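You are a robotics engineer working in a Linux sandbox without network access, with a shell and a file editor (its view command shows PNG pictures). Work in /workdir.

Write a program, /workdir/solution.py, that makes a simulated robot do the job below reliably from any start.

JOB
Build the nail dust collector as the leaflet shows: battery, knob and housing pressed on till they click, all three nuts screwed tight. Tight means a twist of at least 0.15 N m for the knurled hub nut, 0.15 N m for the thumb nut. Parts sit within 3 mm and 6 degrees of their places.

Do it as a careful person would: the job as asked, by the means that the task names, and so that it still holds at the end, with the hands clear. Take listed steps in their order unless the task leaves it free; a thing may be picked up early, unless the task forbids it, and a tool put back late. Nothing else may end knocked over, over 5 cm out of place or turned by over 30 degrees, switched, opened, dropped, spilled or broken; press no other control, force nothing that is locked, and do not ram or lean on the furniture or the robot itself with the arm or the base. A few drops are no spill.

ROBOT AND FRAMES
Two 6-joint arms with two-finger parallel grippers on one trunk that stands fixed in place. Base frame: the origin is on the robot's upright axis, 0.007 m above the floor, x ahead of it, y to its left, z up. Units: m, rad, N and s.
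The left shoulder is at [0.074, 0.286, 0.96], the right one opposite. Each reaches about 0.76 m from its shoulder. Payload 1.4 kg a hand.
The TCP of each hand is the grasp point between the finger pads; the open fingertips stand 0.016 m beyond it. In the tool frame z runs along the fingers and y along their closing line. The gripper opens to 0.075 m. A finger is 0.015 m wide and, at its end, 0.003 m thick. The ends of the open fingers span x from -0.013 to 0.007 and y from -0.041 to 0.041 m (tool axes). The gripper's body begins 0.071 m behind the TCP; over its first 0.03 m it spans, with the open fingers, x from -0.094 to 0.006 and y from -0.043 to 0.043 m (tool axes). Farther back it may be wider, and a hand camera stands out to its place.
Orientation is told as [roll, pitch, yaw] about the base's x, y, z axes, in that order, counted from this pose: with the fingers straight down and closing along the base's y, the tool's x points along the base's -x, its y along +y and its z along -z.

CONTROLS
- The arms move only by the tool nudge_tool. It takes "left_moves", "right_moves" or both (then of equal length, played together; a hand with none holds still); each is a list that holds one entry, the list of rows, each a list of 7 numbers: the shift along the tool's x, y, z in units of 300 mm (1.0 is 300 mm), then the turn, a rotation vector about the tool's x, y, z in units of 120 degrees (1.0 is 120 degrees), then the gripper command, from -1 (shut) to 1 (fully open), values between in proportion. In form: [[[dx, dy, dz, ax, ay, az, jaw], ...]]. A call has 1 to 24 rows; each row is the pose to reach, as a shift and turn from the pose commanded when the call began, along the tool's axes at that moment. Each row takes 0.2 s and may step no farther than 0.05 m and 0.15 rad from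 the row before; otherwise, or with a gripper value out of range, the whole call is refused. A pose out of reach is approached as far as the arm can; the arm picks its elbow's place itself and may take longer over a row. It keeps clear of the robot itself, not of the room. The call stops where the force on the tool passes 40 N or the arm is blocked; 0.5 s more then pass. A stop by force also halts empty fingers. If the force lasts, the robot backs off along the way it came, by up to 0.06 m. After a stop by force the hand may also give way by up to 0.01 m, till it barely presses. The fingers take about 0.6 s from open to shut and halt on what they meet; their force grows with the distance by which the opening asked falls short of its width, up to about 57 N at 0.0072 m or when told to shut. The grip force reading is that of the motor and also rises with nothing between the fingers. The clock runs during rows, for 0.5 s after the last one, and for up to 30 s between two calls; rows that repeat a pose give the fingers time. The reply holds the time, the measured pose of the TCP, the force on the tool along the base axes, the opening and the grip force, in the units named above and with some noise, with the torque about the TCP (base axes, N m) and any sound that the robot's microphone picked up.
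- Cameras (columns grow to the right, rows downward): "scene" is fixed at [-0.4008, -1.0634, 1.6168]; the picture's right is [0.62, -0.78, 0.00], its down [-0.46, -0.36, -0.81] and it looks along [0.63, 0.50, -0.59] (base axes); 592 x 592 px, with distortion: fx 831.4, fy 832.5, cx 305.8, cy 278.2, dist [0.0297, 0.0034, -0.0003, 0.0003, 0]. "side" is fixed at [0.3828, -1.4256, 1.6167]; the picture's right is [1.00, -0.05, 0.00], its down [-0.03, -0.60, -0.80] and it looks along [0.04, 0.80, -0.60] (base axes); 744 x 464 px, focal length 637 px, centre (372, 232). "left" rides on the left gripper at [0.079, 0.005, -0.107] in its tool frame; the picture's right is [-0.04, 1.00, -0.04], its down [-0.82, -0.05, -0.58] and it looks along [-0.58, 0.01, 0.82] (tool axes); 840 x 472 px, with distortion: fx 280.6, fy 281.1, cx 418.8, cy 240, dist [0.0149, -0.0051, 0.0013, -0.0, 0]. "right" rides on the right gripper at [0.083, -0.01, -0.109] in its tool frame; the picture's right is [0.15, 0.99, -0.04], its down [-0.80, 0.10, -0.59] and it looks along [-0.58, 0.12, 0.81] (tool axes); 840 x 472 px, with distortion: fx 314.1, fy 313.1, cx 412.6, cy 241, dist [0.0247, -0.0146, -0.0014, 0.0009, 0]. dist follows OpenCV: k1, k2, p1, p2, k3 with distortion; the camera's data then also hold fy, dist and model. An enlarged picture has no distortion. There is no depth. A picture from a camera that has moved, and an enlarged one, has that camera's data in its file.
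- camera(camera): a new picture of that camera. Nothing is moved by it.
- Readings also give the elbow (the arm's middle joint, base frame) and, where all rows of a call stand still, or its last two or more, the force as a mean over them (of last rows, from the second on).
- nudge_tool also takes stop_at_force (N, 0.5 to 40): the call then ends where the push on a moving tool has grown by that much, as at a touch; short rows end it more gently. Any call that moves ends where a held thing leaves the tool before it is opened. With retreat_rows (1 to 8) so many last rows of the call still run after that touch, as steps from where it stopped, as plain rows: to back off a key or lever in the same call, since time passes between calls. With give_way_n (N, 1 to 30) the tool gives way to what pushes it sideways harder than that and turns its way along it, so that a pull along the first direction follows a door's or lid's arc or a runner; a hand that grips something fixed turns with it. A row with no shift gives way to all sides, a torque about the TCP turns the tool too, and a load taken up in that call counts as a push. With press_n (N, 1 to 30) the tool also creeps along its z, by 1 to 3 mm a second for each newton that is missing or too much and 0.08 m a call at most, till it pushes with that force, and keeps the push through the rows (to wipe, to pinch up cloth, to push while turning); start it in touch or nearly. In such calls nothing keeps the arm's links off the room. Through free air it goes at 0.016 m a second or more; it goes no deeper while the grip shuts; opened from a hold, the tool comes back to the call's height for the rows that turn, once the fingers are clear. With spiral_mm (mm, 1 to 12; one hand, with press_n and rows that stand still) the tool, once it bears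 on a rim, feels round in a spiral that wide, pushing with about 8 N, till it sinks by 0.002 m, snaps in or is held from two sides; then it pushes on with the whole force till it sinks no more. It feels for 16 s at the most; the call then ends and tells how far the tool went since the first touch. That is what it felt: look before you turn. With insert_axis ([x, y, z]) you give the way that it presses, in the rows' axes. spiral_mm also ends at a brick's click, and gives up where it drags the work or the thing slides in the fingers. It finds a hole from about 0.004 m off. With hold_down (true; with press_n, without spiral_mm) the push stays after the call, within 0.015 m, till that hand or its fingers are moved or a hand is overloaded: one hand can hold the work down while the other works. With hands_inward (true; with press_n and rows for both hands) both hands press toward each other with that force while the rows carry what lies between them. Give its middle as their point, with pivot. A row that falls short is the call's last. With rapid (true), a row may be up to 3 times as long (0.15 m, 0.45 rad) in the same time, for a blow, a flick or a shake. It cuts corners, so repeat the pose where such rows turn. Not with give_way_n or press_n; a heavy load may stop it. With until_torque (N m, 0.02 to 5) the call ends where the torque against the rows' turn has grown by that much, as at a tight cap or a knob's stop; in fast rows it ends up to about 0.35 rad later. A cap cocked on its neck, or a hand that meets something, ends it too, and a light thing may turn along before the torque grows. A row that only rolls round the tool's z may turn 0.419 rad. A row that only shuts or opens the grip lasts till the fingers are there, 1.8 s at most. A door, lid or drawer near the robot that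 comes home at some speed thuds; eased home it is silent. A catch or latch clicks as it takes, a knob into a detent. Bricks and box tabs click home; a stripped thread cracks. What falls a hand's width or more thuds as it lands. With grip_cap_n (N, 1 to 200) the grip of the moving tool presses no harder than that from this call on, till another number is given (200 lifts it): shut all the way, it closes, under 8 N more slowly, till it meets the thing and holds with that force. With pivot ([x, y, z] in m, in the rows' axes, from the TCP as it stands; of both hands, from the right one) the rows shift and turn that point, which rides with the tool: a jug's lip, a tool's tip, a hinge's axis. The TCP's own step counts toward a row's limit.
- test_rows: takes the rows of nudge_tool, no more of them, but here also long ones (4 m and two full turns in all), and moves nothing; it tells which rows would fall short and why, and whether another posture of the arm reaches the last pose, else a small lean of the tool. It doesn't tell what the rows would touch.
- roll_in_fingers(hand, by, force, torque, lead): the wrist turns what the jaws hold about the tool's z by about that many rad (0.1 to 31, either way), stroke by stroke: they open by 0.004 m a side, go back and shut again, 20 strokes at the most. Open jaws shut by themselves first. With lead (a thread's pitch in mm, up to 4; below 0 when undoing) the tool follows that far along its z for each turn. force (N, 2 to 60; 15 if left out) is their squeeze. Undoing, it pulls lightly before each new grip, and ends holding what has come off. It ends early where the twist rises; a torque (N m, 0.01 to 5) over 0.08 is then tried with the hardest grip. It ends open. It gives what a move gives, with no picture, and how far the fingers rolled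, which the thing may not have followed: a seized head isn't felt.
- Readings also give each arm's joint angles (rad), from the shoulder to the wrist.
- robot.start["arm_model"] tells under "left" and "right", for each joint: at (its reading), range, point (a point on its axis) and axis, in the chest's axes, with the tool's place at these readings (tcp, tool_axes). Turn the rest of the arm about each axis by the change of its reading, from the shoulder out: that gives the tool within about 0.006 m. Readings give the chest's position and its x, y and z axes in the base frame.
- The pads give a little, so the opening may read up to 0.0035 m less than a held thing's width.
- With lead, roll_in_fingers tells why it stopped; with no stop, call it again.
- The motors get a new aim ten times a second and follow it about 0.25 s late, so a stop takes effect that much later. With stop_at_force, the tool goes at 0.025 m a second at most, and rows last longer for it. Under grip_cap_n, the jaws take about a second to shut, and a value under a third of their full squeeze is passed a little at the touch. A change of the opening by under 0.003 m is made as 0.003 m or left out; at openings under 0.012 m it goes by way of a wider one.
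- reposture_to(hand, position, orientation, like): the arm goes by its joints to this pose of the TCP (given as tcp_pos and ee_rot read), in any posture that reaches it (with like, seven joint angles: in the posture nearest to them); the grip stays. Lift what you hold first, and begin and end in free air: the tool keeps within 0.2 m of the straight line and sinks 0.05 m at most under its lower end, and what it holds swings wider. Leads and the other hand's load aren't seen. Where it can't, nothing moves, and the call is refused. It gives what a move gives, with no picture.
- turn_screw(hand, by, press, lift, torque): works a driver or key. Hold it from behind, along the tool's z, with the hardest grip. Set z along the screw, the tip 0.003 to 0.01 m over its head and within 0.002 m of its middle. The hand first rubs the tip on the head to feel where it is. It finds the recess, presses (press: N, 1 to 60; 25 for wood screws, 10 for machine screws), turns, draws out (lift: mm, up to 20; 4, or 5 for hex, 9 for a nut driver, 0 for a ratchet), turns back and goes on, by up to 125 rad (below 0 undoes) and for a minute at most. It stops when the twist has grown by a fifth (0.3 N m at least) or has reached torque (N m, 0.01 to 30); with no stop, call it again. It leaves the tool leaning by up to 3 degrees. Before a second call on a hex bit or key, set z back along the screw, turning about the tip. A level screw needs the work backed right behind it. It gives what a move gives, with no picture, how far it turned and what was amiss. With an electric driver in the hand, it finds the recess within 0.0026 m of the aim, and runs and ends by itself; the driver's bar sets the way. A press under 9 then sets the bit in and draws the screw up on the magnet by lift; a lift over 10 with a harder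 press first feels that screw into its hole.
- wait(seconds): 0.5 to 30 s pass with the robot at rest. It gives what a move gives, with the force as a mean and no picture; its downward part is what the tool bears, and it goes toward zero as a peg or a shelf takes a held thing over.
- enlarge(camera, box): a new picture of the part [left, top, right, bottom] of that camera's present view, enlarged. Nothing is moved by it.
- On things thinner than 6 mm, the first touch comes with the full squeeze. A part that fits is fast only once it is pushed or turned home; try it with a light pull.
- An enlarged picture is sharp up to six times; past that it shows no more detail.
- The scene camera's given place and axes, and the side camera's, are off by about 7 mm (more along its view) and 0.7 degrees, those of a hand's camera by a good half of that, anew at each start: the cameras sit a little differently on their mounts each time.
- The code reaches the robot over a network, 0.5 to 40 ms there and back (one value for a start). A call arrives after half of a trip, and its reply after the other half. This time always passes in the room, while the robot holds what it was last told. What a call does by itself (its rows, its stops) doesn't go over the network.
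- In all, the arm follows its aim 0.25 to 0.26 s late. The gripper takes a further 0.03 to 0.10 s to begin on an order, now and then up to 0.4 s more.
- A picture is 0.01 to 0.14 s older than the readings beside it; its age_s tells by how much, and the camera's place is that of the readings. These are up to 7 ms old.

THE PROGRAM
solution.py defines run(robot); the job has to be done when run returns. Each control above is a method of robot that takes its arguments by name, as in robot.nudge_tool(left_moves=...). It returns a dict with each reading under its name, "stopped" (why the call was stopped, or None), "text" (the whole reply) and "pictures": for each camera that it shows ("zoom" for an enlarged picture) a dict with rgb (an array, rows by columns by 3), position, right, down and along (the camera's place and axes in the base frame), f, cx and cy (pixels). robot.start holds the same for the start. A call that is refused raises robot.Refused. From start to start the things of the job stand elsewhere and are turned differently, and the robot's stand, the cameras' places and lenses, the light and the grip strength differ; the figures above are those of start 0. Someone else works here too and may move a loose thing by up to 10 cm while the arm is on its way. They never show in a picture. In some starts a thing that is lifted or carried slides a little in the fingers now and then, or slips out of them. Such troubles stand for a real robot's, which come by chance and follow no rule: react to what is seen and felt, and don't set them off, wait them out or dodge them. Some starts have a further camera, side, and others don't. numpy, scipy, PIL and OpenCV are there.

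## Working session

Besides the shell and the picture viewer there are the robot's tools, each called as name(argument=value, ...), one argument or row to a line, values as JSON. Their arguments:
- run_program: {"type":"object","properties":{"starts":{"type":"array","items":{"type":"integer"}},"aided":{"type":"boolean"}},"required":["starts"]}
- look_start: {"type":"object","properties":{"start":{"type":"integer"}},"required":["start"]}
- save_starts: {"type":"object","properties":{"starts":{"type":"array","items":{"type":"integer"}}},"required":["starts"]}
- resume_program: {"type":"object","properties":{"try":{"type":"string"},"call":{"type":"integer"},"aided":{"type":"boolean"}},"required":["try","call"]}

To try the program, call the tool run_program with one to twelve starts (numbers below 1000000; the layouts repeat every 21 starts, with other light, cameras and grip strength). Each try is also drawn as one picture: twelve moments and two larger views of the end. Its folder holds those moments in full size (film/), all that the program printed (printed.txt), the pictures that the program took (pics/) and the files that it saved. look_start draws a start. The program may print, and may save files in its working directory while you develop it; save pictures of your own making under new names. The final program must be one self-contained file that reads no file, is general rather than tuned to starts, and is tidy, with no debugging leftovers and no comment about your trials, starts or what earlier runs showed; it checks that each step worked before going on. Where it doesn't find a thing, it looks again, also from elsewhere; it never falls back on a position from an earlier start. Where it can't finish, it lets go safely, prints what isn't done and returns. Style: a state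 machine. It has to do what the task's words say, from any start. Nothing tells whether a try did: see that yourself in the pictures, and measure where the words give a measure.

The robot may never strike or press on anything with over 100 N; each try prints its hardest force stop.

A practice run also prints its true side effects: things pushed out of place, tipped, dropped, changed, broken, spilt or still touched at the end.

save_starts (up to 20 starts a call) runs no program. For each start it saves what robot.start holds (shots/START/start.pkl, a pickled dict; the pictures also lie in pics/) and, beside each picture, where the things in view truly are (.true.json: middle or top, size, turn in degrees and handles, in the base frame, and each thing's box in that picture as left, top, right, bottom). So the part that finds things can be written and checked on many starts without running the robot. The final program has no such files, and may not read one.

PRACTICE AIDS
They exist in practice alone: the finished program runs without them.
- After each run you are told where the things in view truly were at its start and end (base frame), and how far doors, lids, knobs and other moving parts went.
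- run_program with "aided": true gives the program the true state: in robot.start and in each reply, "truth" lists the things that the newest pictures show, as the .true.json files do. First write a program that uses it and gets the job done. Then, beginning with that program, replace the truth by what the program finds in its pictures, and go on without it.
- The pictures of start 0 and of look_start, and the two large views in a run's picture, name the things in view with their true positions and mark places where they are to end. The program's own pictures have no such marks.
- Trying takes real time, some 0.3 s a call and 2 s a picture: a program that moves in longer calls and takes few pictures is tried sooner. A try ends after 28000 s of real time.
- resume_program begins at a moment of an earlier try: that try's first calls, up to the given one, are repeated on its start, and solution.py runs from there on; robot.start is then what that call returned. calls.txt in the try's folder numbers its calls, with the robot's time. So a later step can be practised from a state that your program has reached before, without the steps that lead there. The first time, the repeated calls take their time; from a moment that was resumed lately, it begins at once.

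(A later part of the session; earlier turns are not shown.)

```bash
cd /workdir; grep -v sight runs/011_start29/my.txt; grep -E "squeeze|width|=====|left|Error|Setback" runs/011_start25/my.txt | cut -c1-130; grep -E "stroke|turn|after|shut|CALL" runs/011_start25/my.txt | cut -c1-210 | sed 's/  */ /g' | head -60
```

```text
[39 p6 31s] one 1 mean [0.1, 0.09, 0.45, 0.12, 0.06, 0.41, -0.01, 0.04, 0.04] sd [0.65, 0.31, 0.62, 0.65, 0.37, 0.63, 0.03, 0.13, 0.12]
[67 p6 52s] one 4 mean [-0.11, 0.35, 0.08, -0.01, 0.37, 0.1, -0.1, -0.01, -0.02] sd [0.66, 0.54, 0.79, 0.59, 0.53, 0.88, 0.3, 0.27, 0.35]
[95 p6 77s] dwell3 1 mean [-0.09, 0.36, 0.49, -0.11, 0.36, 0.46, 0.02, -0.01, 0.03] sd [0.45, 0.39, 0.7, 0.46, 0.38, 0.71, 0.08, 0.03, 0.1]
[123 p6 103s] dwell3 4 mean [0.18, -0.13, 0.37, 0.18, -0.13, 0.37, 0.0, 0.0, 0.0] sd [0.59, 0.5, 1.04, 0.59, 0.5, 1.05, 0.0, 0.0, 0.04]
[151 p6 137s] dwell6 1 mean [0.3, -0.52, -0.01, 0.3, -0.52, -0.01, 0.0, 0.0, 0.0] sd [0.52, 0.36, 0.56, 0.52, 0.36, 0.56, 0.0, 0.0, 0.0]
[179 p6 172s] dwell6 4 mean [0.92, -0.02, -0.41, 0.92, -0.02, -0.41, 0.0, 0.0, 0.0] sd [0.64, 0.64, 0.84, 0.64, 0.64, 0.84, 0.0, 0.0, 0.0]
[207 p6 223s] dwell12 1 mean [-0.26, -0.19, 0.94, -0.26, -0.19, 0.94, 0.0, 0.0, 0.0] sd [0.36, 0.26, 0.6, 0.36, 0.26, 0.6, 0.0, 0.0, 0.0]
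[235 p6 274s] dwell12 4 mean [0.21, 0.05, 0.28, 0.21, 0.05, 0.28, 0.0, 0.0, 0.0] sd [0.63, 0.53, 0.65, 0.63, 0.53, 0.65, 0.0, 0.0, 0.0]
[263 p6 302s] ramp4 1 mean [0.18, -0.29, 0.55, 0.18, -0.31, 0.52, -0.01, 0.02, 0.04] sd [0.48, 0.38, 0.74, 0.49, 0.37, 0.74, 0.07, 0.1, 0.14]
[291 p6 331s] ramp4 4 mean [0.03, -0.25, 0.45, 0.07, -0.26, 0.5, -0.04, 0.01, -0.05] sd [0.61, 0.48, 0.69, 0.6, 0.48, 0.72, 0.08, 0.03, 0.08]
[319 p6 370s] ramp8 1 mean [0.28, -0.33, 0.54, 0.25, -0.32, 0.55, 0.02, -0.01, -0.01] sd [0.59, 0.41, 0.71, 0.64, 0.39, 0.68, 0.11, 0.03, 0.14]
[347 p6 410s] ramp8 4 mean [0.2, -0.1, 0.4, 0.13, -0.13, 0.42, 0.06, 0.03, -0.02] sd [0.72, 0.42, 0.75, 0.68, 0.41, 0.79, 0.19, 0.08, 0.09]
[10 p6 10s] ===== damper 0.6167214142532252 0.0 0.21390962600708008
[21 p11 16s] squeeze 0 12.87 0.0132 0.0132 0.1
[25 p12 18s] squeeze 0.5 12.87 0.0125 0.0125 1.3
[27 p12 20s]    CALL nudge_tool {} | stopped in row 1 (right hand): the held thing left the tool; the commanded pose is now the me
[29 p13 21s] squeeze 1 12.87 0.0119 0.0119 2.5
[31 p13 23s]    CALL nudge_tool {} | stopped in row 1 (right hand): the held thing left the tool; the commanded pose is now the me
[33 p14 24s] squeeze 1.5 12.87 0.0116 0.0116 3.5
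[37 p15 26s] squeeze 2 12.87 0.0112 0.0112 4.1
[39 p15 28s]    CALL nudge_tool {} | stopped in row 1 (right hand): the held thing left the tool; the commanded pose is now the me
[41 p16 29s] squeeze 3 12.87 0.0092 0.0092 14.6
[43 p16 32s] width 0.0106 0.01287322315556822 7.5 [1.2]
[69 p28 52s] left misfit [ 2.2  7.5 51.4] true rel [-67.3 -43.2  14.1] 25.0 84.0 32 ch [0.467, -0.175, 0.754] -81.0 F [ 1.  -0.3 -
[69 p28 52s] ===== damper 0.6856045194477297 7.0 0.13655591011047363
[78 p32 58s] width 0.0122 0.012900844961972318 0.4 [0.8]
[117 p50 88s] left misfit [ 0.3 -0.2 47. ] true rel [13.  40.7 -4.3] 11.9 -40.0 0 ch [0.467, -0.175, 0.754] -81.0 F [ 0.7  0.2 -1.
[117 p50 88s] ===== damper 0.7632236605138522 7.0 0.09086203575134277
[126 p54 95s] width 0.0116 0.012920568482499287 2.4 [1.6]
[150 p65 114s] left misfit [ 0.7  0.1 52.4] true rel [-68.3  40.5  -4.3] 11.9 -39.0 0 ch [0.467, -0.175, 0.754] -81.0 F [-1.4 -0.9
[150 p65 114s] ===== damper 4.430183346420622 35.0 0.028827667236328125
[159 p69 122s] width 0.0119 0.01290954557072084 1.1 [1.0]
[187 p83 145s] left misfit [ 0.3 -1.1 34.1] true rel [ 12.3 -40.5  -4.4] 12.0 72.0 0 ch [0.467, -0.175, 0.754] -81.0 F [ 0.1 -0.2 
[187 p83 145s] ===== motor 0.39756567094361867 0.0 0.0743710994720459
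[196 p87 152s] width 0.0314 0.031261395025550025 59.4 [1.0]
[214 p96 165s] left misfit [ 1.1  0.3 14.4] true rel [-27.7  -1.1  25. ] 22.8 -171.0 0 ch [0.467, -0.175, 0.754] -81.0 F [ 2.5  0.
[214 p96 165s] ===== impeller 1.7246461436821863 -7.0 0.08175253868103027
    if not w.look(arm.camera, [thing], margin=.02): raise Setback('lost')
<run_path>.Setback: lost
[217 p97 170s] ===== hub nut 0.618983990738368 0.0 0.04937148094177246
[226 p101 177s] width 0.0185 0.02026276011281887 58.7 [1.0]
[249 p112 193s] left misfit [ 0.8  5.9 37.3] true rel [-27.4  -0.   48.8] 65.0 137.0 0 ch [0.467, -0.175, 0.754] -81.0 F [-0.1  0.
[27 p12 20s] CALL nudge_tool {} | stopped in row 1 (right hand): the held thing left the tool; the commanded pose is now the measured one {}
[31 p13 23s] CALL nudge_tool {} | stopped in row 1 (right hand): the held thing left the tool; the commanded pose is now the measured one {}
[39 p15 28s] CALL nudge_tool {} | stopped in row 1 (right hand): the held thing left the tool; the commanded pose is now the measured one {}
[249 p112 193s] stroke 41 0.0
[256 p114 201s] shut 0.0191 [-0.8 -0.2 0.6] [0.04, -0.01, 0.0]
[259 p115 208s] turn -229 F [2.6 1.2 4.5] M [-0.11, -0.07, 0.03] lag [ 0. -2.5 -2.2 -17. 3.1 -7. ] (-91.0, [0.463, -0.15, 0.799], 0) (-81.0, [0.467, -0.175, 0.754]) 0.0191
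[261 p116 209s] after 0 misfit [ 0.8 5.8 25.4] true rel [-27.4 -0. 48.7] 63.9 -91.0 0 ch [0.467, -0.175, 0.754] -81.0 F [-0.9 1.5 0.2] M [0.03, 0.01, 0.04] lag [-0.1 -1.1 -1.5 -7.2 3.3 -4.2] 0.033
[268 p118 220s] shut 0.0191 [-0.6 0.5 0.4] [-0.03, 0.01, 0.01]
[271 p119 226s] turn -229 F [3.1 1.4 4.5] M [-0.1, -0.04, -0.01] lag [ 0. -2.6 -2.8 -19.2 3.3 -11. ] (41.0, [0.463, -0.15, 0.798], 0) (-81.0, [0.467, -0.175, 0.754]) 0.0191
[273 p120 227s] after 1 misfit [ 0.9 5.2 35.6] true rel [-27.4 -0. 47.6] 62.7 40.0 0 ch [0.467, -0.175, 0.754] -81.0 F [-1.1 -1.4 0.2] M [0.01, 0.0, -0.01] lag [ 0.2 -0.9 -0.6 -8.7 0.7 -8.5] 0.033
[280 p122 238s] shut 0.0191 [-1.8 -0.1 -0.3] [0.03, -0.03, -0.01]
[283 p123 244s] turn -229 F [ 2. -0.3 5.4] M [-0.07, -0.2, 0.03] lag [ 0.6 -2.8 -2.1 -15.5 0.6 -12.1] (172.0, [0.463, -0.15, 0.797], 0) (-81.0, [0.467, -0.175, 0.754]) 0.0191
[285 p124 245s] after 2 misfit [ 0.6 4.2 37.3] true rel [-27.4 -0. 46.5] 62.7 171.0 0 ch [0.467, -0.175, 0.754] -81.0 F [-2.1 -0.1 0. ] M [0.04, -0.01, -0.05] lag [ 0.6 -1.6 0.2 -3.9 2.2 -2.1] 0.033
[292 p126 256s] shut 0.0188 [-2. -1.2 0.4] [-0.03, 0.02, 0.02]
[295 p127 263s] turn -229 F [1.2 0.5 7.7] M [0.0, -0.14, 0.04] lag [ 1. -3. -2.8 -16.6 0.7 -10.7] (-59.0, [0.463, -0.15, 0.797], 0) (-81.0, [0.467, -0.175, 0.754]) 0.0188
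[297 p128 264s] after 3 misfit [ 0.8 4. 32.4] true rel [-27.3 -0. 46.4] 61.6 -59.0 0 ch [0.467, -0.175, 0.754] -81.0 F [-1.6 -0.7 0.6] M [0.03, -0.02, 0.0] lag [ 0.3 -0.8 0. -6.3 0.8 -6.9] 0.0327
[304 p130 274s] shut 0.0185 [ 0.2 -0.2 1.1] [0.09, -0.05, 0.0]
[307 p131 281s] turn -229 F [0.1 1.5 6.5] M [-0.05, -0.28, 0.03] lag [ 0.6 -2.1 -2.9 -14.7 -2.1 -11.4] (65.0, [0.463, -0.15, 0.796], 0) (-81.0, [0.467, -0.175, 0.754]) 0.0178
[309 p132 282s] after 4 misfit [ 0.7 3.3 33.4] true rel [-27.3 -0. 45.3] 61.5 65.0 0 ch [0.467, -0.175, 0.754] -81.0 F [-3.6 -0.4 0. ] M [0.03, 0.0, 0.05] lag [ 0.9 -0.1 -0.3 -3.5 -0.8 -7.7] 0.033
[316 p134 292s] shut 0.0178 [-0.2 -0.1 0.6] [0.0, 0.0, -0.01]
[318 p135 294s] turn -38 F [-2.4 -1.1 2.7] M [-0.04, 0.12, 0.03] lag [ 0.7 0.9 -1.3 2. -0.9 -4.5] (28.0, [0.463, -0.15, 0.796], 0) (-81.0, [0.467, -0.175, 0.754]) 0.0178
[320 p136 296s] turn -76 F [2.6 0.1 3.5] M [0.06, 0.11, 0.0] lag [ 0.7 0.8 -2.1 2.5 -2.9 -8.7] (-10.0, [0.463, -0.15, 0.796], 0) (-81.0, [0.467, -0.175, 0.754]) 0.0178
[322 p137 297s] turn -115 F [-1.4 -1.6 3.2] M [0.13, -0.03, 0.04] lag [ 2.5 0.9 -2.5 3.4 -11.5 -2.3] (-48.0, [0.463, -0.15, 0.796], 0) (-81.0, [0.467, -0.175, 0.754]) 0.0178
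[324 p138 299s] turn -153 F [3.7 0.5 4.5] M [-0.02, 0.15, 0.0] lag [ 1.5 -0.2 -2.5 -2.7 -2.4 -1.6] (-86.0, [0.463, -0.15, 0.796], 0) (-81.0, [0.467, -0.175, 0.754]) 0.0178
[326 p139 300s] turn -191 F [3.2 1.6 5.3] M [0.0, 0.04, 0.04] lag [ 0.9 -1.7 -2.3 -7.1 0.1 -2.5] (-125.0, [0.463, -0.15, 0.796], 0) (-81.0, [0.467, -0.175, 0.754]) 0.0178
[328 p140 302s] turn -229 F [2.4 1.5 6.2] M [-0.07, 0.0, 0.05] lag [ 1. -2. -2. -15.1 3.2 -4.5] (-163.0, [0.463, -0.15, 0.796], 0) (-81.0, [0.467, -0.175, 0.754]) 0.0178
[330 p141 303s] after 5 misfit [ 0.7 2.7 30.6] true rel [-27.3 -0. 45.3] 60.4 -163.0 0 ch [0.467, -0.175, 0.754] -81.0 F [-1.9 -0.7 0.3] M [0.03, -0.01, 0.01] lag [ 0.8 -0.7 0.1 -4.9 0.1 -0.7] 0.033
[337 p143 313s] shut 0.0182 [-4. -2.1 0.4] [-0.02, -0.05, -0.06]
[339 p144 315s] turn -38 F [-3. -0.9 1.9] M [0.03, 0.05, 0.01] lag [ 0.3 0.2 -1. 4.8 0.3 -4.2] (162.0, [0.463, -0.15, 0.796], 0) (-81.0, [0.467, -0.175, 0.754]) 0.0182
[341 p145 316s] turn -76 F [4.6 1.9 5. ] M [0.14, 0.18, 0.05] lag [ 0.5 0.2 -1.7 3. 4.2 -7.8] (124.0, [0.463, -0.15, 0.796], 0) (-81.0, [0.467, -0.175, 0.754]) 0.0182
[343 p146 318s] turn -115 F [1.8 0.4 3.9] M [0.22, -0.01, 0.02] lag [ 1.5 1.1 -2.3 3.2 -7. -10.3] (86.0, [0.463, -0.15, 0.795], 0) (-81.0, [0.467, -0.175, 0.754]) 0.0182
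[345 p147 319s] turn -153 F [5.7 0.5 4. ] M [-0.03, 0.12, 0.01] lag [ 0.7 -0.2 -2.2 -3.3 -0.1 -3.6] (48.0, [0.463, -0.15, 0.795], 0) (-81.0, [0.467, -0.175, 0.754]) 0.0182
[347 p148 321s] turn -191 F [3.8 1.9 5.2] M [-0.15, 0.13, 0.02] lag [ 0.6 -0.9 -1.6 -7.6 5. -2.8] (10.0, [0.463, -0.15, 0.795], 0) (-81.0, [0.467, -0.175, 0.754]) 0.0178
[349 p149 322s] turn -229 F [2.5 1.3 3.7] M [-0.1, -0.23, 0.04] lag [ 0.5 -1. -2.1 -12.1 0.2 -7.3] (-28.0, [0.463, -0.15, 0.795], 0) (-81.0, [0.467, -0.175, 0.754]) 0.0178
[351 p150 323s] after 6 misfit [ 0.7 2.1 34.3] true rel [-27.3 -0. 44.2] 59.3 -28.0 0 ch [0.467, -0.175, 0.754] -81.0 F [-1. 0.5 -0.2] M [0.04, 0.0, 0.03] lag [ 1.1 -1.3 -0.7 -9.3 -1.3 -7.5] 0.033
[358 p152 334s] shut 0.0182 [1.4 0.7 1.3] [-0.07, 0.05, 0.01]
[360 p153 335s] turn -38 F [-3.8 -2. 2.8] M [0.05, 0.06, 0.03] lag [ 0.4 1.4 -1.5 7.9 1.1 -7.1] (-63.0, [0.463, -0.15, 0.795], 0) (-81.0, [0.467, -0.175, 0.754]) 0.0182
[362 p154 337s] turn -76 F [-2.6 -1.4 2.5] M [0.06, 0.11, 0.01] lag [ 1.4 1. -1.9 9.1 1.6 -9.5] (-101.0, [0.462, -0.15, 0.795], 1) (-81.0, [0.467, -0.175, 0.754]) 0.0182
[364 p155 338s] turn -115 F [-3.8 -1.6 3.2] M [0.14, 0.01, 0.06] lag [ 2.8 0.7 -2.2 2.9 -4.8 -6.9] (-139.0, [0.463, -0.15, 0.795], 0) (-81.0, [0.467, -0.175, 0.754]) 0.0182
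[366 p156 340s] turn -153 F [-3.4 -0.4 2. ] M [0.01, -0.11, 0.09] lag [ 2. 0. -2.3 -1.6 -7.9 -2.1] (-177.0, [0.463, -0.15, 0.795], 0) (-81.0, [0.467, -0.175, 0.754]) 0.0182
[368 p157 341s] turn -191 F [2.8 0.9 5.6] M [-0.17, -0.06, 0.03] lag [ 0.8 -1.8 -2.1 -11.4 -1.8 -6.9] (146.0, [0.463, -0.15, 0.794], 0) (-81.0, [0.467, -0.175, 0.754]) 0.0178
[370 p158 343s] turn -229 F [0.5 0.7 5.4] M [-0.05, -0.24, 0.03] lag [ 0.5 -2.7 -2.1 -14.8 -0.2 -6.7] (107.0, [0.463, -0.15, 0.794], 0) (-81.0, [0.467, -0.175, 0.754]) 0.0178
[372 p159 344s] after 7 misfit [ 0.8 1.6 36. ] true rel [-27.3 -0. 43.1] 59.2 107.0 0 ch [0.467, -0.175, 0.754] -81.0 F [-2.3 -0.7 0. ] M [-0.02, 0.0, -0.01] lag [ 0.3 -0.4 -0.4 -4.6 1.7 -2.3] 0.033
[379 p161 354s] shut 0.0182 [-2.1 -1.3 -0.2] [-0.05, -0.01, -0.02]
[381 p162 356s] turn -38 F [-2.4 -1.1 1.5] M [-0.02, 0.04, 0.05] lag [-0.3 0.1 -1.9 6.1 5.6 -8.4] (72.0, [0.463, -0.15, 0.794], 0) (-81.0, [0.467, -0.175, 0.754]) 0.0182
[383 p163 357s] turn -76 F [3.9 0.8 5.6] M [0.03, 0.18, 0.02] lag [ -0.7 0.3 -2.2 1.9 6.4 -12.7] (35.0, [0.463, -0.15, 0.794], 0) (-81.0, [0.467, -0.175, 0.754]) 0.0182
[385 p164 359s] turn -115 F [-4. -2.1 2. ] M [0.11, -0.05, 0.15] lag [ 0.9 0.8 -2.4 0.8 -2.3 -17.8] (-2.0, [0.463, -0.15, 0.794], 0) (-81.0, [0.467, -0.175, 0.754]) 0.0178
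[387 p165 360s] turn -153 F [-4. -1.2 3.2] M [-0.01, -0.05, 0.33] lag [ 1.1 -0.5 -2.1 -9.1 -3.6 -35.7] (-16.0, [0.463, -0.15, 0.794], 0) (-81.0, [0.467, -0.175, 0.754]) 0.0191
[389 p166 362s] turn -191 F [2.9 0.6 5.2] M [-0.11, 0.05, 0.47] lag [ -0.5 -1.2 -2.1 -11.8 11.2 -46.9] (-16.0, [0.463, -0.15, 0.794], 0) (-81.0, [0.467, -0.175, 0.754]) 0.0188
[391 p167 363s] turn -229 F [ 4.6 -0.9 4. ] M [0.03, 0.17, 0.59] lag [ 0.7 -1.4 -2. -7.5 9.9 -60.4] (-16.0, [0.463, -0.15, 0.794], 0) (-81.0, [0.467, -0.175, 0.754]) 0.0185
[393 p168 364s] after 8 misfit [ 0.8 1. 34.2] true rel [-27.3 -0. 43.1] 59.2 -16.0 0 ch [0.467, -0.175, 0.754] -81.0 F [-2.3 -0.6 -0.1] M [0.02, -0.02, 0.03] lag [ 0.1 -0.2 -0.3 -3.3 2.1 -10.3] 0.033
```

```bash
cd /workdir && for s in 33 54 40; do echo == $s; grep -E "pry|two|CALL|=====|left|Error|Setback|pressed|spiral|drag|set down|cap h" runs/011_start$s/my.txt | sed 's/  */ /g; s/ch \[[^]]*\] [-0-9.]*//; s/lag \[[^]]*\]//' | cut -c1-170 | head -36; done
```

```text
== 33
[10 p6 10s] ===== housing 2.504935402530093 21.0 0.04369163513183594
[53 p27 42s] pry 0 misfit [0.5 1.4 5.9] true rel [-28.2 -0.2 35.4] 12.1 -106.0 1  F [-5.3 -1.8 12.9] M [0.23, -0.39, 0.09]  0.003
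[55 p28 44s] pry 1 misfit [0.4 1.3 7.5] true rel [-28.2 -0.2 35.4] 12.1 -106.0 1  F [-5.3 -2.6 16.7] M [0.48, -0.45, 0.06]  0.0032
[57 p29 46s] pry 2 misfit [0.5 1.1 8. ] true rel [-28.2 -0.2 35.4] 12.1 -106.0 1  F [-5. -4.2 22.6] M [0.43, -0.44, 0.12]  0.0035
[59 p30 47s] pry 3 misfit [0.8 0.5 7.4] true rel [-28.2 -0.2 35.4] 12.1 -106.0 1  F [-5.1 -6.1 27.3] M [0.5, -0.57, 0.1]  0.0037
[61 p31 48s] pry 4 misfit [0.2 1.5 9.6] true rel [-28.2 -0.2 35.4] 12.1 -106.0 1  F [-3.4 -3.1 26.2] M [0.33, -0.59, 0.25]  0.0039
[63 p32 50s] pry 5 misfit [0.3 1.3 8.4] true rel [-28.2 -0.2 35.4] 12.1 -106.0 1  F [-4.1 -3.1 25.7] M [0.22, -0.66, 0.22]  0.0039
[65 p33 51s] pry 6 misfit [0.9 0.5 8.3] true rel [-28.2 -0.2 35.4] 12.1 -106.0 1  F [-3.6 -2.8 26.7] M [0.17, -0.64, 0.2]  0.0041
[67 p34 52s] pry 7 misfit [0.4 1.2 9. ] true rel [-28.2 -0.2 35.4] 12.1 -106.0 1  F [-2.5 -1.2 25.9] M [0.16, -0.64, 0.2]  0.0044
[69 p35 54s] pry 8 misfit [1.1 0.3 8. ] true rel [-28.3 -0.2 35.5] 12.2 -106.0 1  F [-1.7 -2.4 27.6] M [0.21, -0.63, 0.19]  0.0046
[71 p36 55s] pry 9 misfit [0.8 0.6 9.7] true rel [-28.3 -0.2 35.5] 12.2 -106.0 1  F [-1.1 -0.6 28.4] M [0.13, -0.77, 0.25]  0.0046
[76 p37 60s] left misfit [ 14.4 20.9 244.6] true rel [-28.3 -0.2 36.5] 13.2 -105.0 0  F [ 0.6 0.1 -0.6] M [-0.01, -0.03, 0.02]  0.0133
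[83 p40 66s] two misfit [ 14.5 21.1 245.1] true rel [-27.9 -1.2 36.3] 12.1 -105.0 1  F [-1.4 -0.5 3.7] M [0.15, 0.06, 0.0]  0.075
[85 p41 68s] two misfit [ 14.5 21.1 245. ] true rel [-27.9 -1.2 36.3] 11.1 -105.0 1  F [3.8 0.7 5.9] M [0.19, 0.13, -0.03]  0.075
[87 p42 69s] two misfit [ 14.5 21.1 245. ] true rel [-27.6 -2.2 37.3] 11.1 -105.0 2  F [ 1.1 1.2 11.1] M [0.4, 0.21, -0.03]  0.075
[89 p43 71s] two misfit [ 14.5 21.1 244.9] true rel [-27.6 -2.2 37.3] 11.1 -105.0 2  F [-0.5 0.3 13. ] M [0.48, 0.18, -0.03]  0.075
[91 p44 72s] two misfit [ 14.5 21.1 245. ] true rel [-28.1 -4.4 40.4] 10.1 -105.0 5  F [ 1.4 -0.6 19.3] M [0.69, 0.35, -0.03]  0.075
[93 p45 74s] two misfit [ 14.5 21.1 245. ] true rel [-27.8 -5.4 41.4] 10.1 -105.0 6  F [ 1.1 0.8 24.8] M [0.88, 0.32, -0.04]  0.075
[95 p46 76s] two misfit [ 14.5 21.1 245. ] true rel [-27.8 -5.4 41.4] 10.1 -105.0 6  F [-0.1 0.3 26.3] M [0.94, 0.32, -0.03]  0.075
[97 p47 78s] two misfit [ 14.5 21.1 245. ] true rel [-27.8 -5.4 41.4] 10.1 -105.0 6  F [ 1.2 0.3 29.6] M [1.04, 0.37, -0.04]  0.075
[99 p48 79s] two misfit [ 14.5 21.2 245. ] true rel [-27.8 -5.4 41.4] 10.1 -105.0 6  F [ 0.4 0.1 30.6] M [1.06, 0.37, -0.04]  0.075
[101 p49 81s] two misfit [ 14.5 21.2 245. ] true rel [-27.8 -5.4 41.4] 10.1 -105.0 6  F [-0.6 0.2 32.4] M [1.11, 0.35, -0.01]  0.075
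[103 p50 82s] after two misfit [ 14.5 21.3 245.3] true rel [-27.2 0. 36.3] 13.1 -106.0 0  F [-0.4 -0.2 -0.6] M [0.01, 0.0, -0.01]  0.075
[103 p50 82s] ===== grille 5.323186107770113 28.0 0.016182422637939453
[147 p70 118s] left misfit [ 4.2 13.2 6.1] true rel [-21.1 -10.9 82.8] 84.8 -107.0 7  F [ 2. 0.4 -0.7] M [0.05, -0.01, 0.02]  0.0683
[147 p70 118s] ===== thumb nut 4.275785364990055 21.0 0.21468210220336914
[190 p90 155s] left misfit [ 4.9 -1.9 13. ] true rel [ 12.2 118.2 -11.1] -4.0 -143.0 90  F [-0.8 -0.2 -0.9] M [-0.01, -0.03, 0.02]  0.0315
[352 p156 254s] CALL nudge_tool {} | None {'right hand out of reach, approached as far as the arm can': "row 1 (row 1: the arm can't take that pose from this posture; sho
== 54
[10 p6 11s] ===== housing 2.50086199743859 21.0 0.04284024238586426
[56 p27 45s] left misfit [ 0.2 2.5 13.3] true rel [-27.3 0. 36.4] 13.2 -106.0 0  F [-0.8 0.8 -0.8] M [-0.03, -0.04, -0.03]  0.0133
[63 p30 50s] two misfit [ 0.6 3.2 16.6] true rel [-27.2 0. 36.4] 13.2 -106.0 0  F [ 1.2 -0.1 -0.2] M [-0.01, 0.03, -0.01]  0.075
[65 p31 52s] two misfit [ 0.8 3.4 14.7] true rel [-27. -0.9 36.4] 12.1 -106.0 1  F [ 2.2 -0.1 5.4] M [0.08, -0.03, -0.01]  0.075
[67 p32 54s] two misfit [ 0.8 3. 14.6] true rel [-27. -0.9 36.4] 12.1 -106.0 1  F [2.7 0.5 6.9] M [0.08, -0.03, 0.0]  0.075
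[69 p33 55s] two misfit [ 0.8 2.8 12.8] true rel [-27. -0.9 36.4] 12.1 -106.0 1  F [ 0.3 -0.2 10.3] M [0.07, -0.04, 0.03]  0.075
[71 p34 57s] two misfit [0.9 2.2 9.8] true rel [-27. -0.9 35.4] 12.1 -106.0 1  F [-0.5 -0.3 14.9] M [0.12, -0.04, -0.03]  0.075
[73 p35 58s] two misfit [0.9 2.1 9.1] true rel [-27. -0.9 35.4] 12.1 -106.0 1  F [ 0.3 0.3 17.3] M [0.2, 0.0, -0.02]  0.075
[75 p36 60s] two misfit [0.8 1.9 8.9] true rel [-27. -0.9 35.4] 12.1 -106.0 1  F [ 1.7 0.5 22.2] M [0.27, 0.01, -0.08]  0.075
[77 p37 62s] two misfit [0.6 1.2 9.3] true rel [-27. -0.9 35.4] 12.1 -106.0 1  F [ 1. 1.6 25. ] M [0.25, 0.01, -0.03]  0.075
[79 p38 63s] two misfit [ 0.5 0.2 10. ] true rel [-27. -0.9 35.4] 12.1 -106.0 1  F [ 0.7 0.5 29.5] M [0.41, 0.02, -0.02]  0.075
[81 p39 65s] two misfit [ 0.5 -1. 12.7] true rel [-27. -0.9 35.4] 12.1 -106.0 1  F [ 2.2 1.6 30.2] M [0.43, 0.05, -0.03]  0.075
[83 p40 67s] two misfit [ 0.4 -1.8 15.7] true rel [-27. -0.9 36.5] 12.2 -106.0 1  F [ 2.9 1. 32.7] M [0.57, 0.1, -0.03]  0.075
[85 p41 68s] after two misfit [ 0.7 1.6 21.4] true rel [-28.2 -0.2 36.4] 13.1 -105.0 0  F [-3.4 -0.5 -1.5] M [-0.03, 0.0, -0.01]  0.075
[85 p41 68s] drag inf 0.0
[88 p42 72s] CALL nudge_tool {} | stopped in row 2 (right hand): the force on the tool passed its limit at 48 N (the readings are from after the stop); the commanded pose
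[90 p43 73s] CALL nudge_tool {} | stopped in row 3 (right hand): the force on the tool passed its limit at 58 N (the readings are from after the stop); the commanded pose
[93 p44 76s] dragged [-2.8 1. 0.8] [0.05, -0.01, 0.0] {'name': 'collector chassis', 'centre': [0.507, -0.332, 0.764], 'size': [0.198, 0.138, 0.043], 'yaw': -105.0, 'tilt'
[95 p45 78s] dragged [-4.1 -0.5 -0.1] [0.04, -0.02, 0.01] {'name': 'collector chassis', 'centre': [0.507, -0.332, 0.764], 'size': [0.198, 0.138, 0.043], 'yaw': -105.0, 't
[97 p46 79s] dragged [-4. 0.7 -0.4] [0.02, -0.01, -0.02] {'name': 'collector chassis', 'centre': [0.507, -0.332, 0.764], 'size': [0.198, 0.138, 0.043], 'yaw': -105.0, 'ti
[99 p46 82s] CALL nudge_tool {} | None {'right hand out of reach, approached as far as the arm can': 'row 2 (row 2: joint 4 at its end (1 is at the shoulder); short by 0.
== 40
[10 p6 9s] ===== housing 3.6283513060801122 28.0 0.03607892990112305
[48 p25 39s] pry 0 misfit [ 0.4 0.4 11.7] true rel [-27.2 -0.4 35.5] 11.5 -93.0 1  F [ 1.8 -1.5 11.7] M [-0.15, 0.25, 0.12]  0.0029
[50 p26 40s] pry 1 misfit [ 0.4 0.3 14.5] true rel [-27.2 0.7 35.5] 11.5 -93.0 1  F [ 3.3 -2.4 13.9] M [0.04, 0.41, 0.17]  0.0032
[52 p27 42s] pry 2 misfit [ 0.5 0.3 15.8] true rel [-27.2 0.7 35.5] 11.5 -93.0 1  F [ 0.3 -3.8 16.6] M [0.0, 0.42, 0.16]  0.0032
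[54 p28 44s] pry 3 misfit [ 0.7 0.3 18.3] true rel [-27.2 0.7 34.5] 11.5 -93.0 1  F [-1. -3.4 19.6] M [0.12, 0.6, 0.25]  0.0032
[56 p29 46s] pry 4 misfit [ 0.7 0.7 16.1] true rel [-27.2 0.7 34.5] 11.5 -93.0 1  F [ 0.3 -4.6 22.6] M [0.28, 0.58, 0.2]  0.0036
[58 p30 47s] pry 5 misfit [ 0.9 1. 12.9] true rel [-27.2 0.7 34.4] 11.5 -93.0 1  F [-2.7 -6. 26.5] M [0.18, 0.65, 0.22]  0.004
[60 p31 48s] pry 6 misfit [ 0.8 1. 12.9] true rel [-27.2 0.7 34.4] 11.5 -93.0 1  F [-3.9 -6.7 27.5] M [0.44, 0.69, 0.22]  0.004
[62 p32 49s] pry 7 misfit [ 0.6 1.2 13.4] true rel [-27.2 0.7 34.4] 11.5 -93.0 1  F [-3.7 -5.6 27.8] M [0.4, 0.73, 0.13]  0.0043
[64 p33 50s] pry 8 misfit [ 0.6 1.2 12.5] true rel [-27.2 0.7 34.4] 11.5 -93.0 1  F [-3.8 -5.6 28.7] M [0.36, 0.8, 0.17]  0.0043
[66 p34 52s] pry 9 misfit [0.8 1. 9.3] true rel [-27.2 0.7 34.4] 11.5 -93.0 1  F [-4.9 -5.6 28.9] M [0.42, 0.85, 0.13]  0.0047
[71 p35 56s] left misfit [ 12.1 19.8 224.9] true rel [-27.1 -0.4 35.5] 13.6 -93.0 0  F [ 1.6 -0.2 -0.6] M [-0.02, 0.0, -0.01]  0.013
[79 p38 66s] two misfit [ 12.4 19.7 224.3] true rel [-27.2 -0.4 35.6] 13.6 -93.0 0  F [-0.7 1.6 -0.6] M [0.06, -0.01, 0.0]  0.0749
[81 p39 67s] two misfit [ 12.4 19.7 224.2] true rel [-27.2 -0.4 35.6] 13.6 -93.0 0  F [0.8 0.6 0.8] M [-0.01, 0.0, 0.02]  0.0749
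[83 p40 69s] two misfit [ 12.5 19.7 224.2] true rel [-27.2 -0.4 35.6] 13.6 -93.0 0  F [1.2 0.6 0.7] M [0.06, 0.0, -0.01]  0.0749
[85 p41 71s] two misfit [ 12.5 19.7 224.2] true rel [-27.2 -0.4 35.6] 13.6 -93.0 0  F [-2.3 -1.1 -0.5] M [0.01, 0.01, 0.0]  0.0749
[87 p42 73s] two misfit [ 12.5 19.7 224.2] true rel [-27.2 -0.4 35.6] 13.6 -93.0 0  F [-1.8 -1. 0.6] M [0.05, 0.02, 0.02]  0.0749
[89 p43 74s] two misfit [ 12.5 19.7 224.3] true rel [-27.2 -0.4 35.6] 13.6 -93.0 0  F [-0.4 0.3 0.5] M [0.03, 0.03, 0.03]  0.0749
[91 p44 76s] two misfit [ 12.5 19.7 224.3] true rel [-27.2 -0.4 35.6] 13.6 -93.0 0  F [-2. -0.8 1. ] M [0.01, -0.01, -0.02]  0.0749
[93 p45 78s] two misfit [ 12.5 19.7 224.3] true rel [-27.3 0.7 35.6] 12.6 -93.0 0  F [ 0.6 -0.8 3.6] M [0.05, -0.05, 0.01]  0.0749
[95 p46 79s] two misfit [ 12.5 19.7 224.4] true rel [-28.3 0.6 35.6] 11.5 -93.0 1  F [1.5 0.3 6.8] M [0.15, -0.14, 0.05]  0.0749
[97 p47 81s] two misfit [ 12.5 19.8 224.3] true rel [-28.3 0.6 35.6] 11.5 -93.0 1  F [-1.9 -1.4 6.3] M [0.17, -0.12, -0.02]  0.0749
[99 p48 83s] two misfit [ 12.5 19.8 224.3] true rel [-29.4 0.6 37.7] 11.5 -93.0 3  F [ 0.6 0.4 13.5] M [0.34, -0.27, 0.0]  0.0745
[101 p49 84s] two misfit [ 12.5 19.8 224.3] true rel [-31.5 0.4 39.8] 11.5 -93.0 5  F [-0.3 -0.4 17.2] M [0.39, -0.33, 0.01]  0.0749
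[103 p50 86s] two misfit [ 12.4 19.8 224.2] true rel [-31.5 0.4 39.8] 11.5 -93.0 5  F [ 0.3 -0.2 19.2] M [0.44, -0.34, -0.03]  0.0749
[105 p51 88s] two misfit [ 12.4 19.8 224.2] true rel [-31.5 0.4 38.7] 11.5 -93.0 5  F [-2.7 -0.6 21.6] M [0.46, -0.39, 0.01]  0.0749
[107 p52 89s] after two misfit [ 12.4 19.8 224.3] true rel [-27.3 0.7 35.6] 13.6 -94.0 0  F [-0.2 -0.6 -1.4] M [0.04, 0.0, -0.02]  0.0749
[109 p53 92s] cap heading -98.73044392682937 radial -21.740169735046926 {'name': 'battery pack', 'centre': [0.39, -0.432, 0.755], 'size': [0.032, 0.043, 0.041], 'yaw': 84
[125 p60 109s] CALL nudge_tool {'stop_at_force': 5} | stopped in row 6 (right hand): the force on the tool changed by as much as was asked; the commanded pose now lies on
[125 p60 109s] set down [-4.1 2.2 7.6] [ -1.4 0.4 6.5 2.4 23.4 -65.1]
[128 p61 111s] ===== battery 0.6853778948924808 0.0 0.02439093589782715
[171 p82 145s] pressed misfit [ 1.6 2. 74.8] true rel [68.1 25.7 22.1] 22.1 87.0 2  F [ 0.7 -2.6 14.3] M [-0.18, 0.04, 0.06]  0.0428
[173 p83 146s] pressed misfit [ 1.7 1.2 92.4] true rel [68.1 25.7 22.1] 21.0 87.0 2  F [ 0.1 -3.6 17.4] M [-0.19, 0.03, 0.11]  0.0428
[175 p84 148s] pressed misfit [ 1.4 0.4 98.2] true rel [68.1 25.7 21. ] 21.0 87.0 2  F [-3.1 -3. 20. ] M [-0.25, 0.04, 0.0]  0.0428
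[177 p85 150s] pressed misfit [ 1.7 -0.5 111.4] true rel [68.1 25.7 20. ] 20.0 87.0 2  F [-3.3 -3.3 21.8] M [-0.44, -0.01, 0.07]  0.0428
[179 p86 151s] pressed misfit [ 1.5 -0.8 102.5] true rel [68.1 25.6 20. ] 20.0 87.0 2  F [-1.6 -3.4 25.2] M [-0.63, 0.02, 0.04]  0.0428
```

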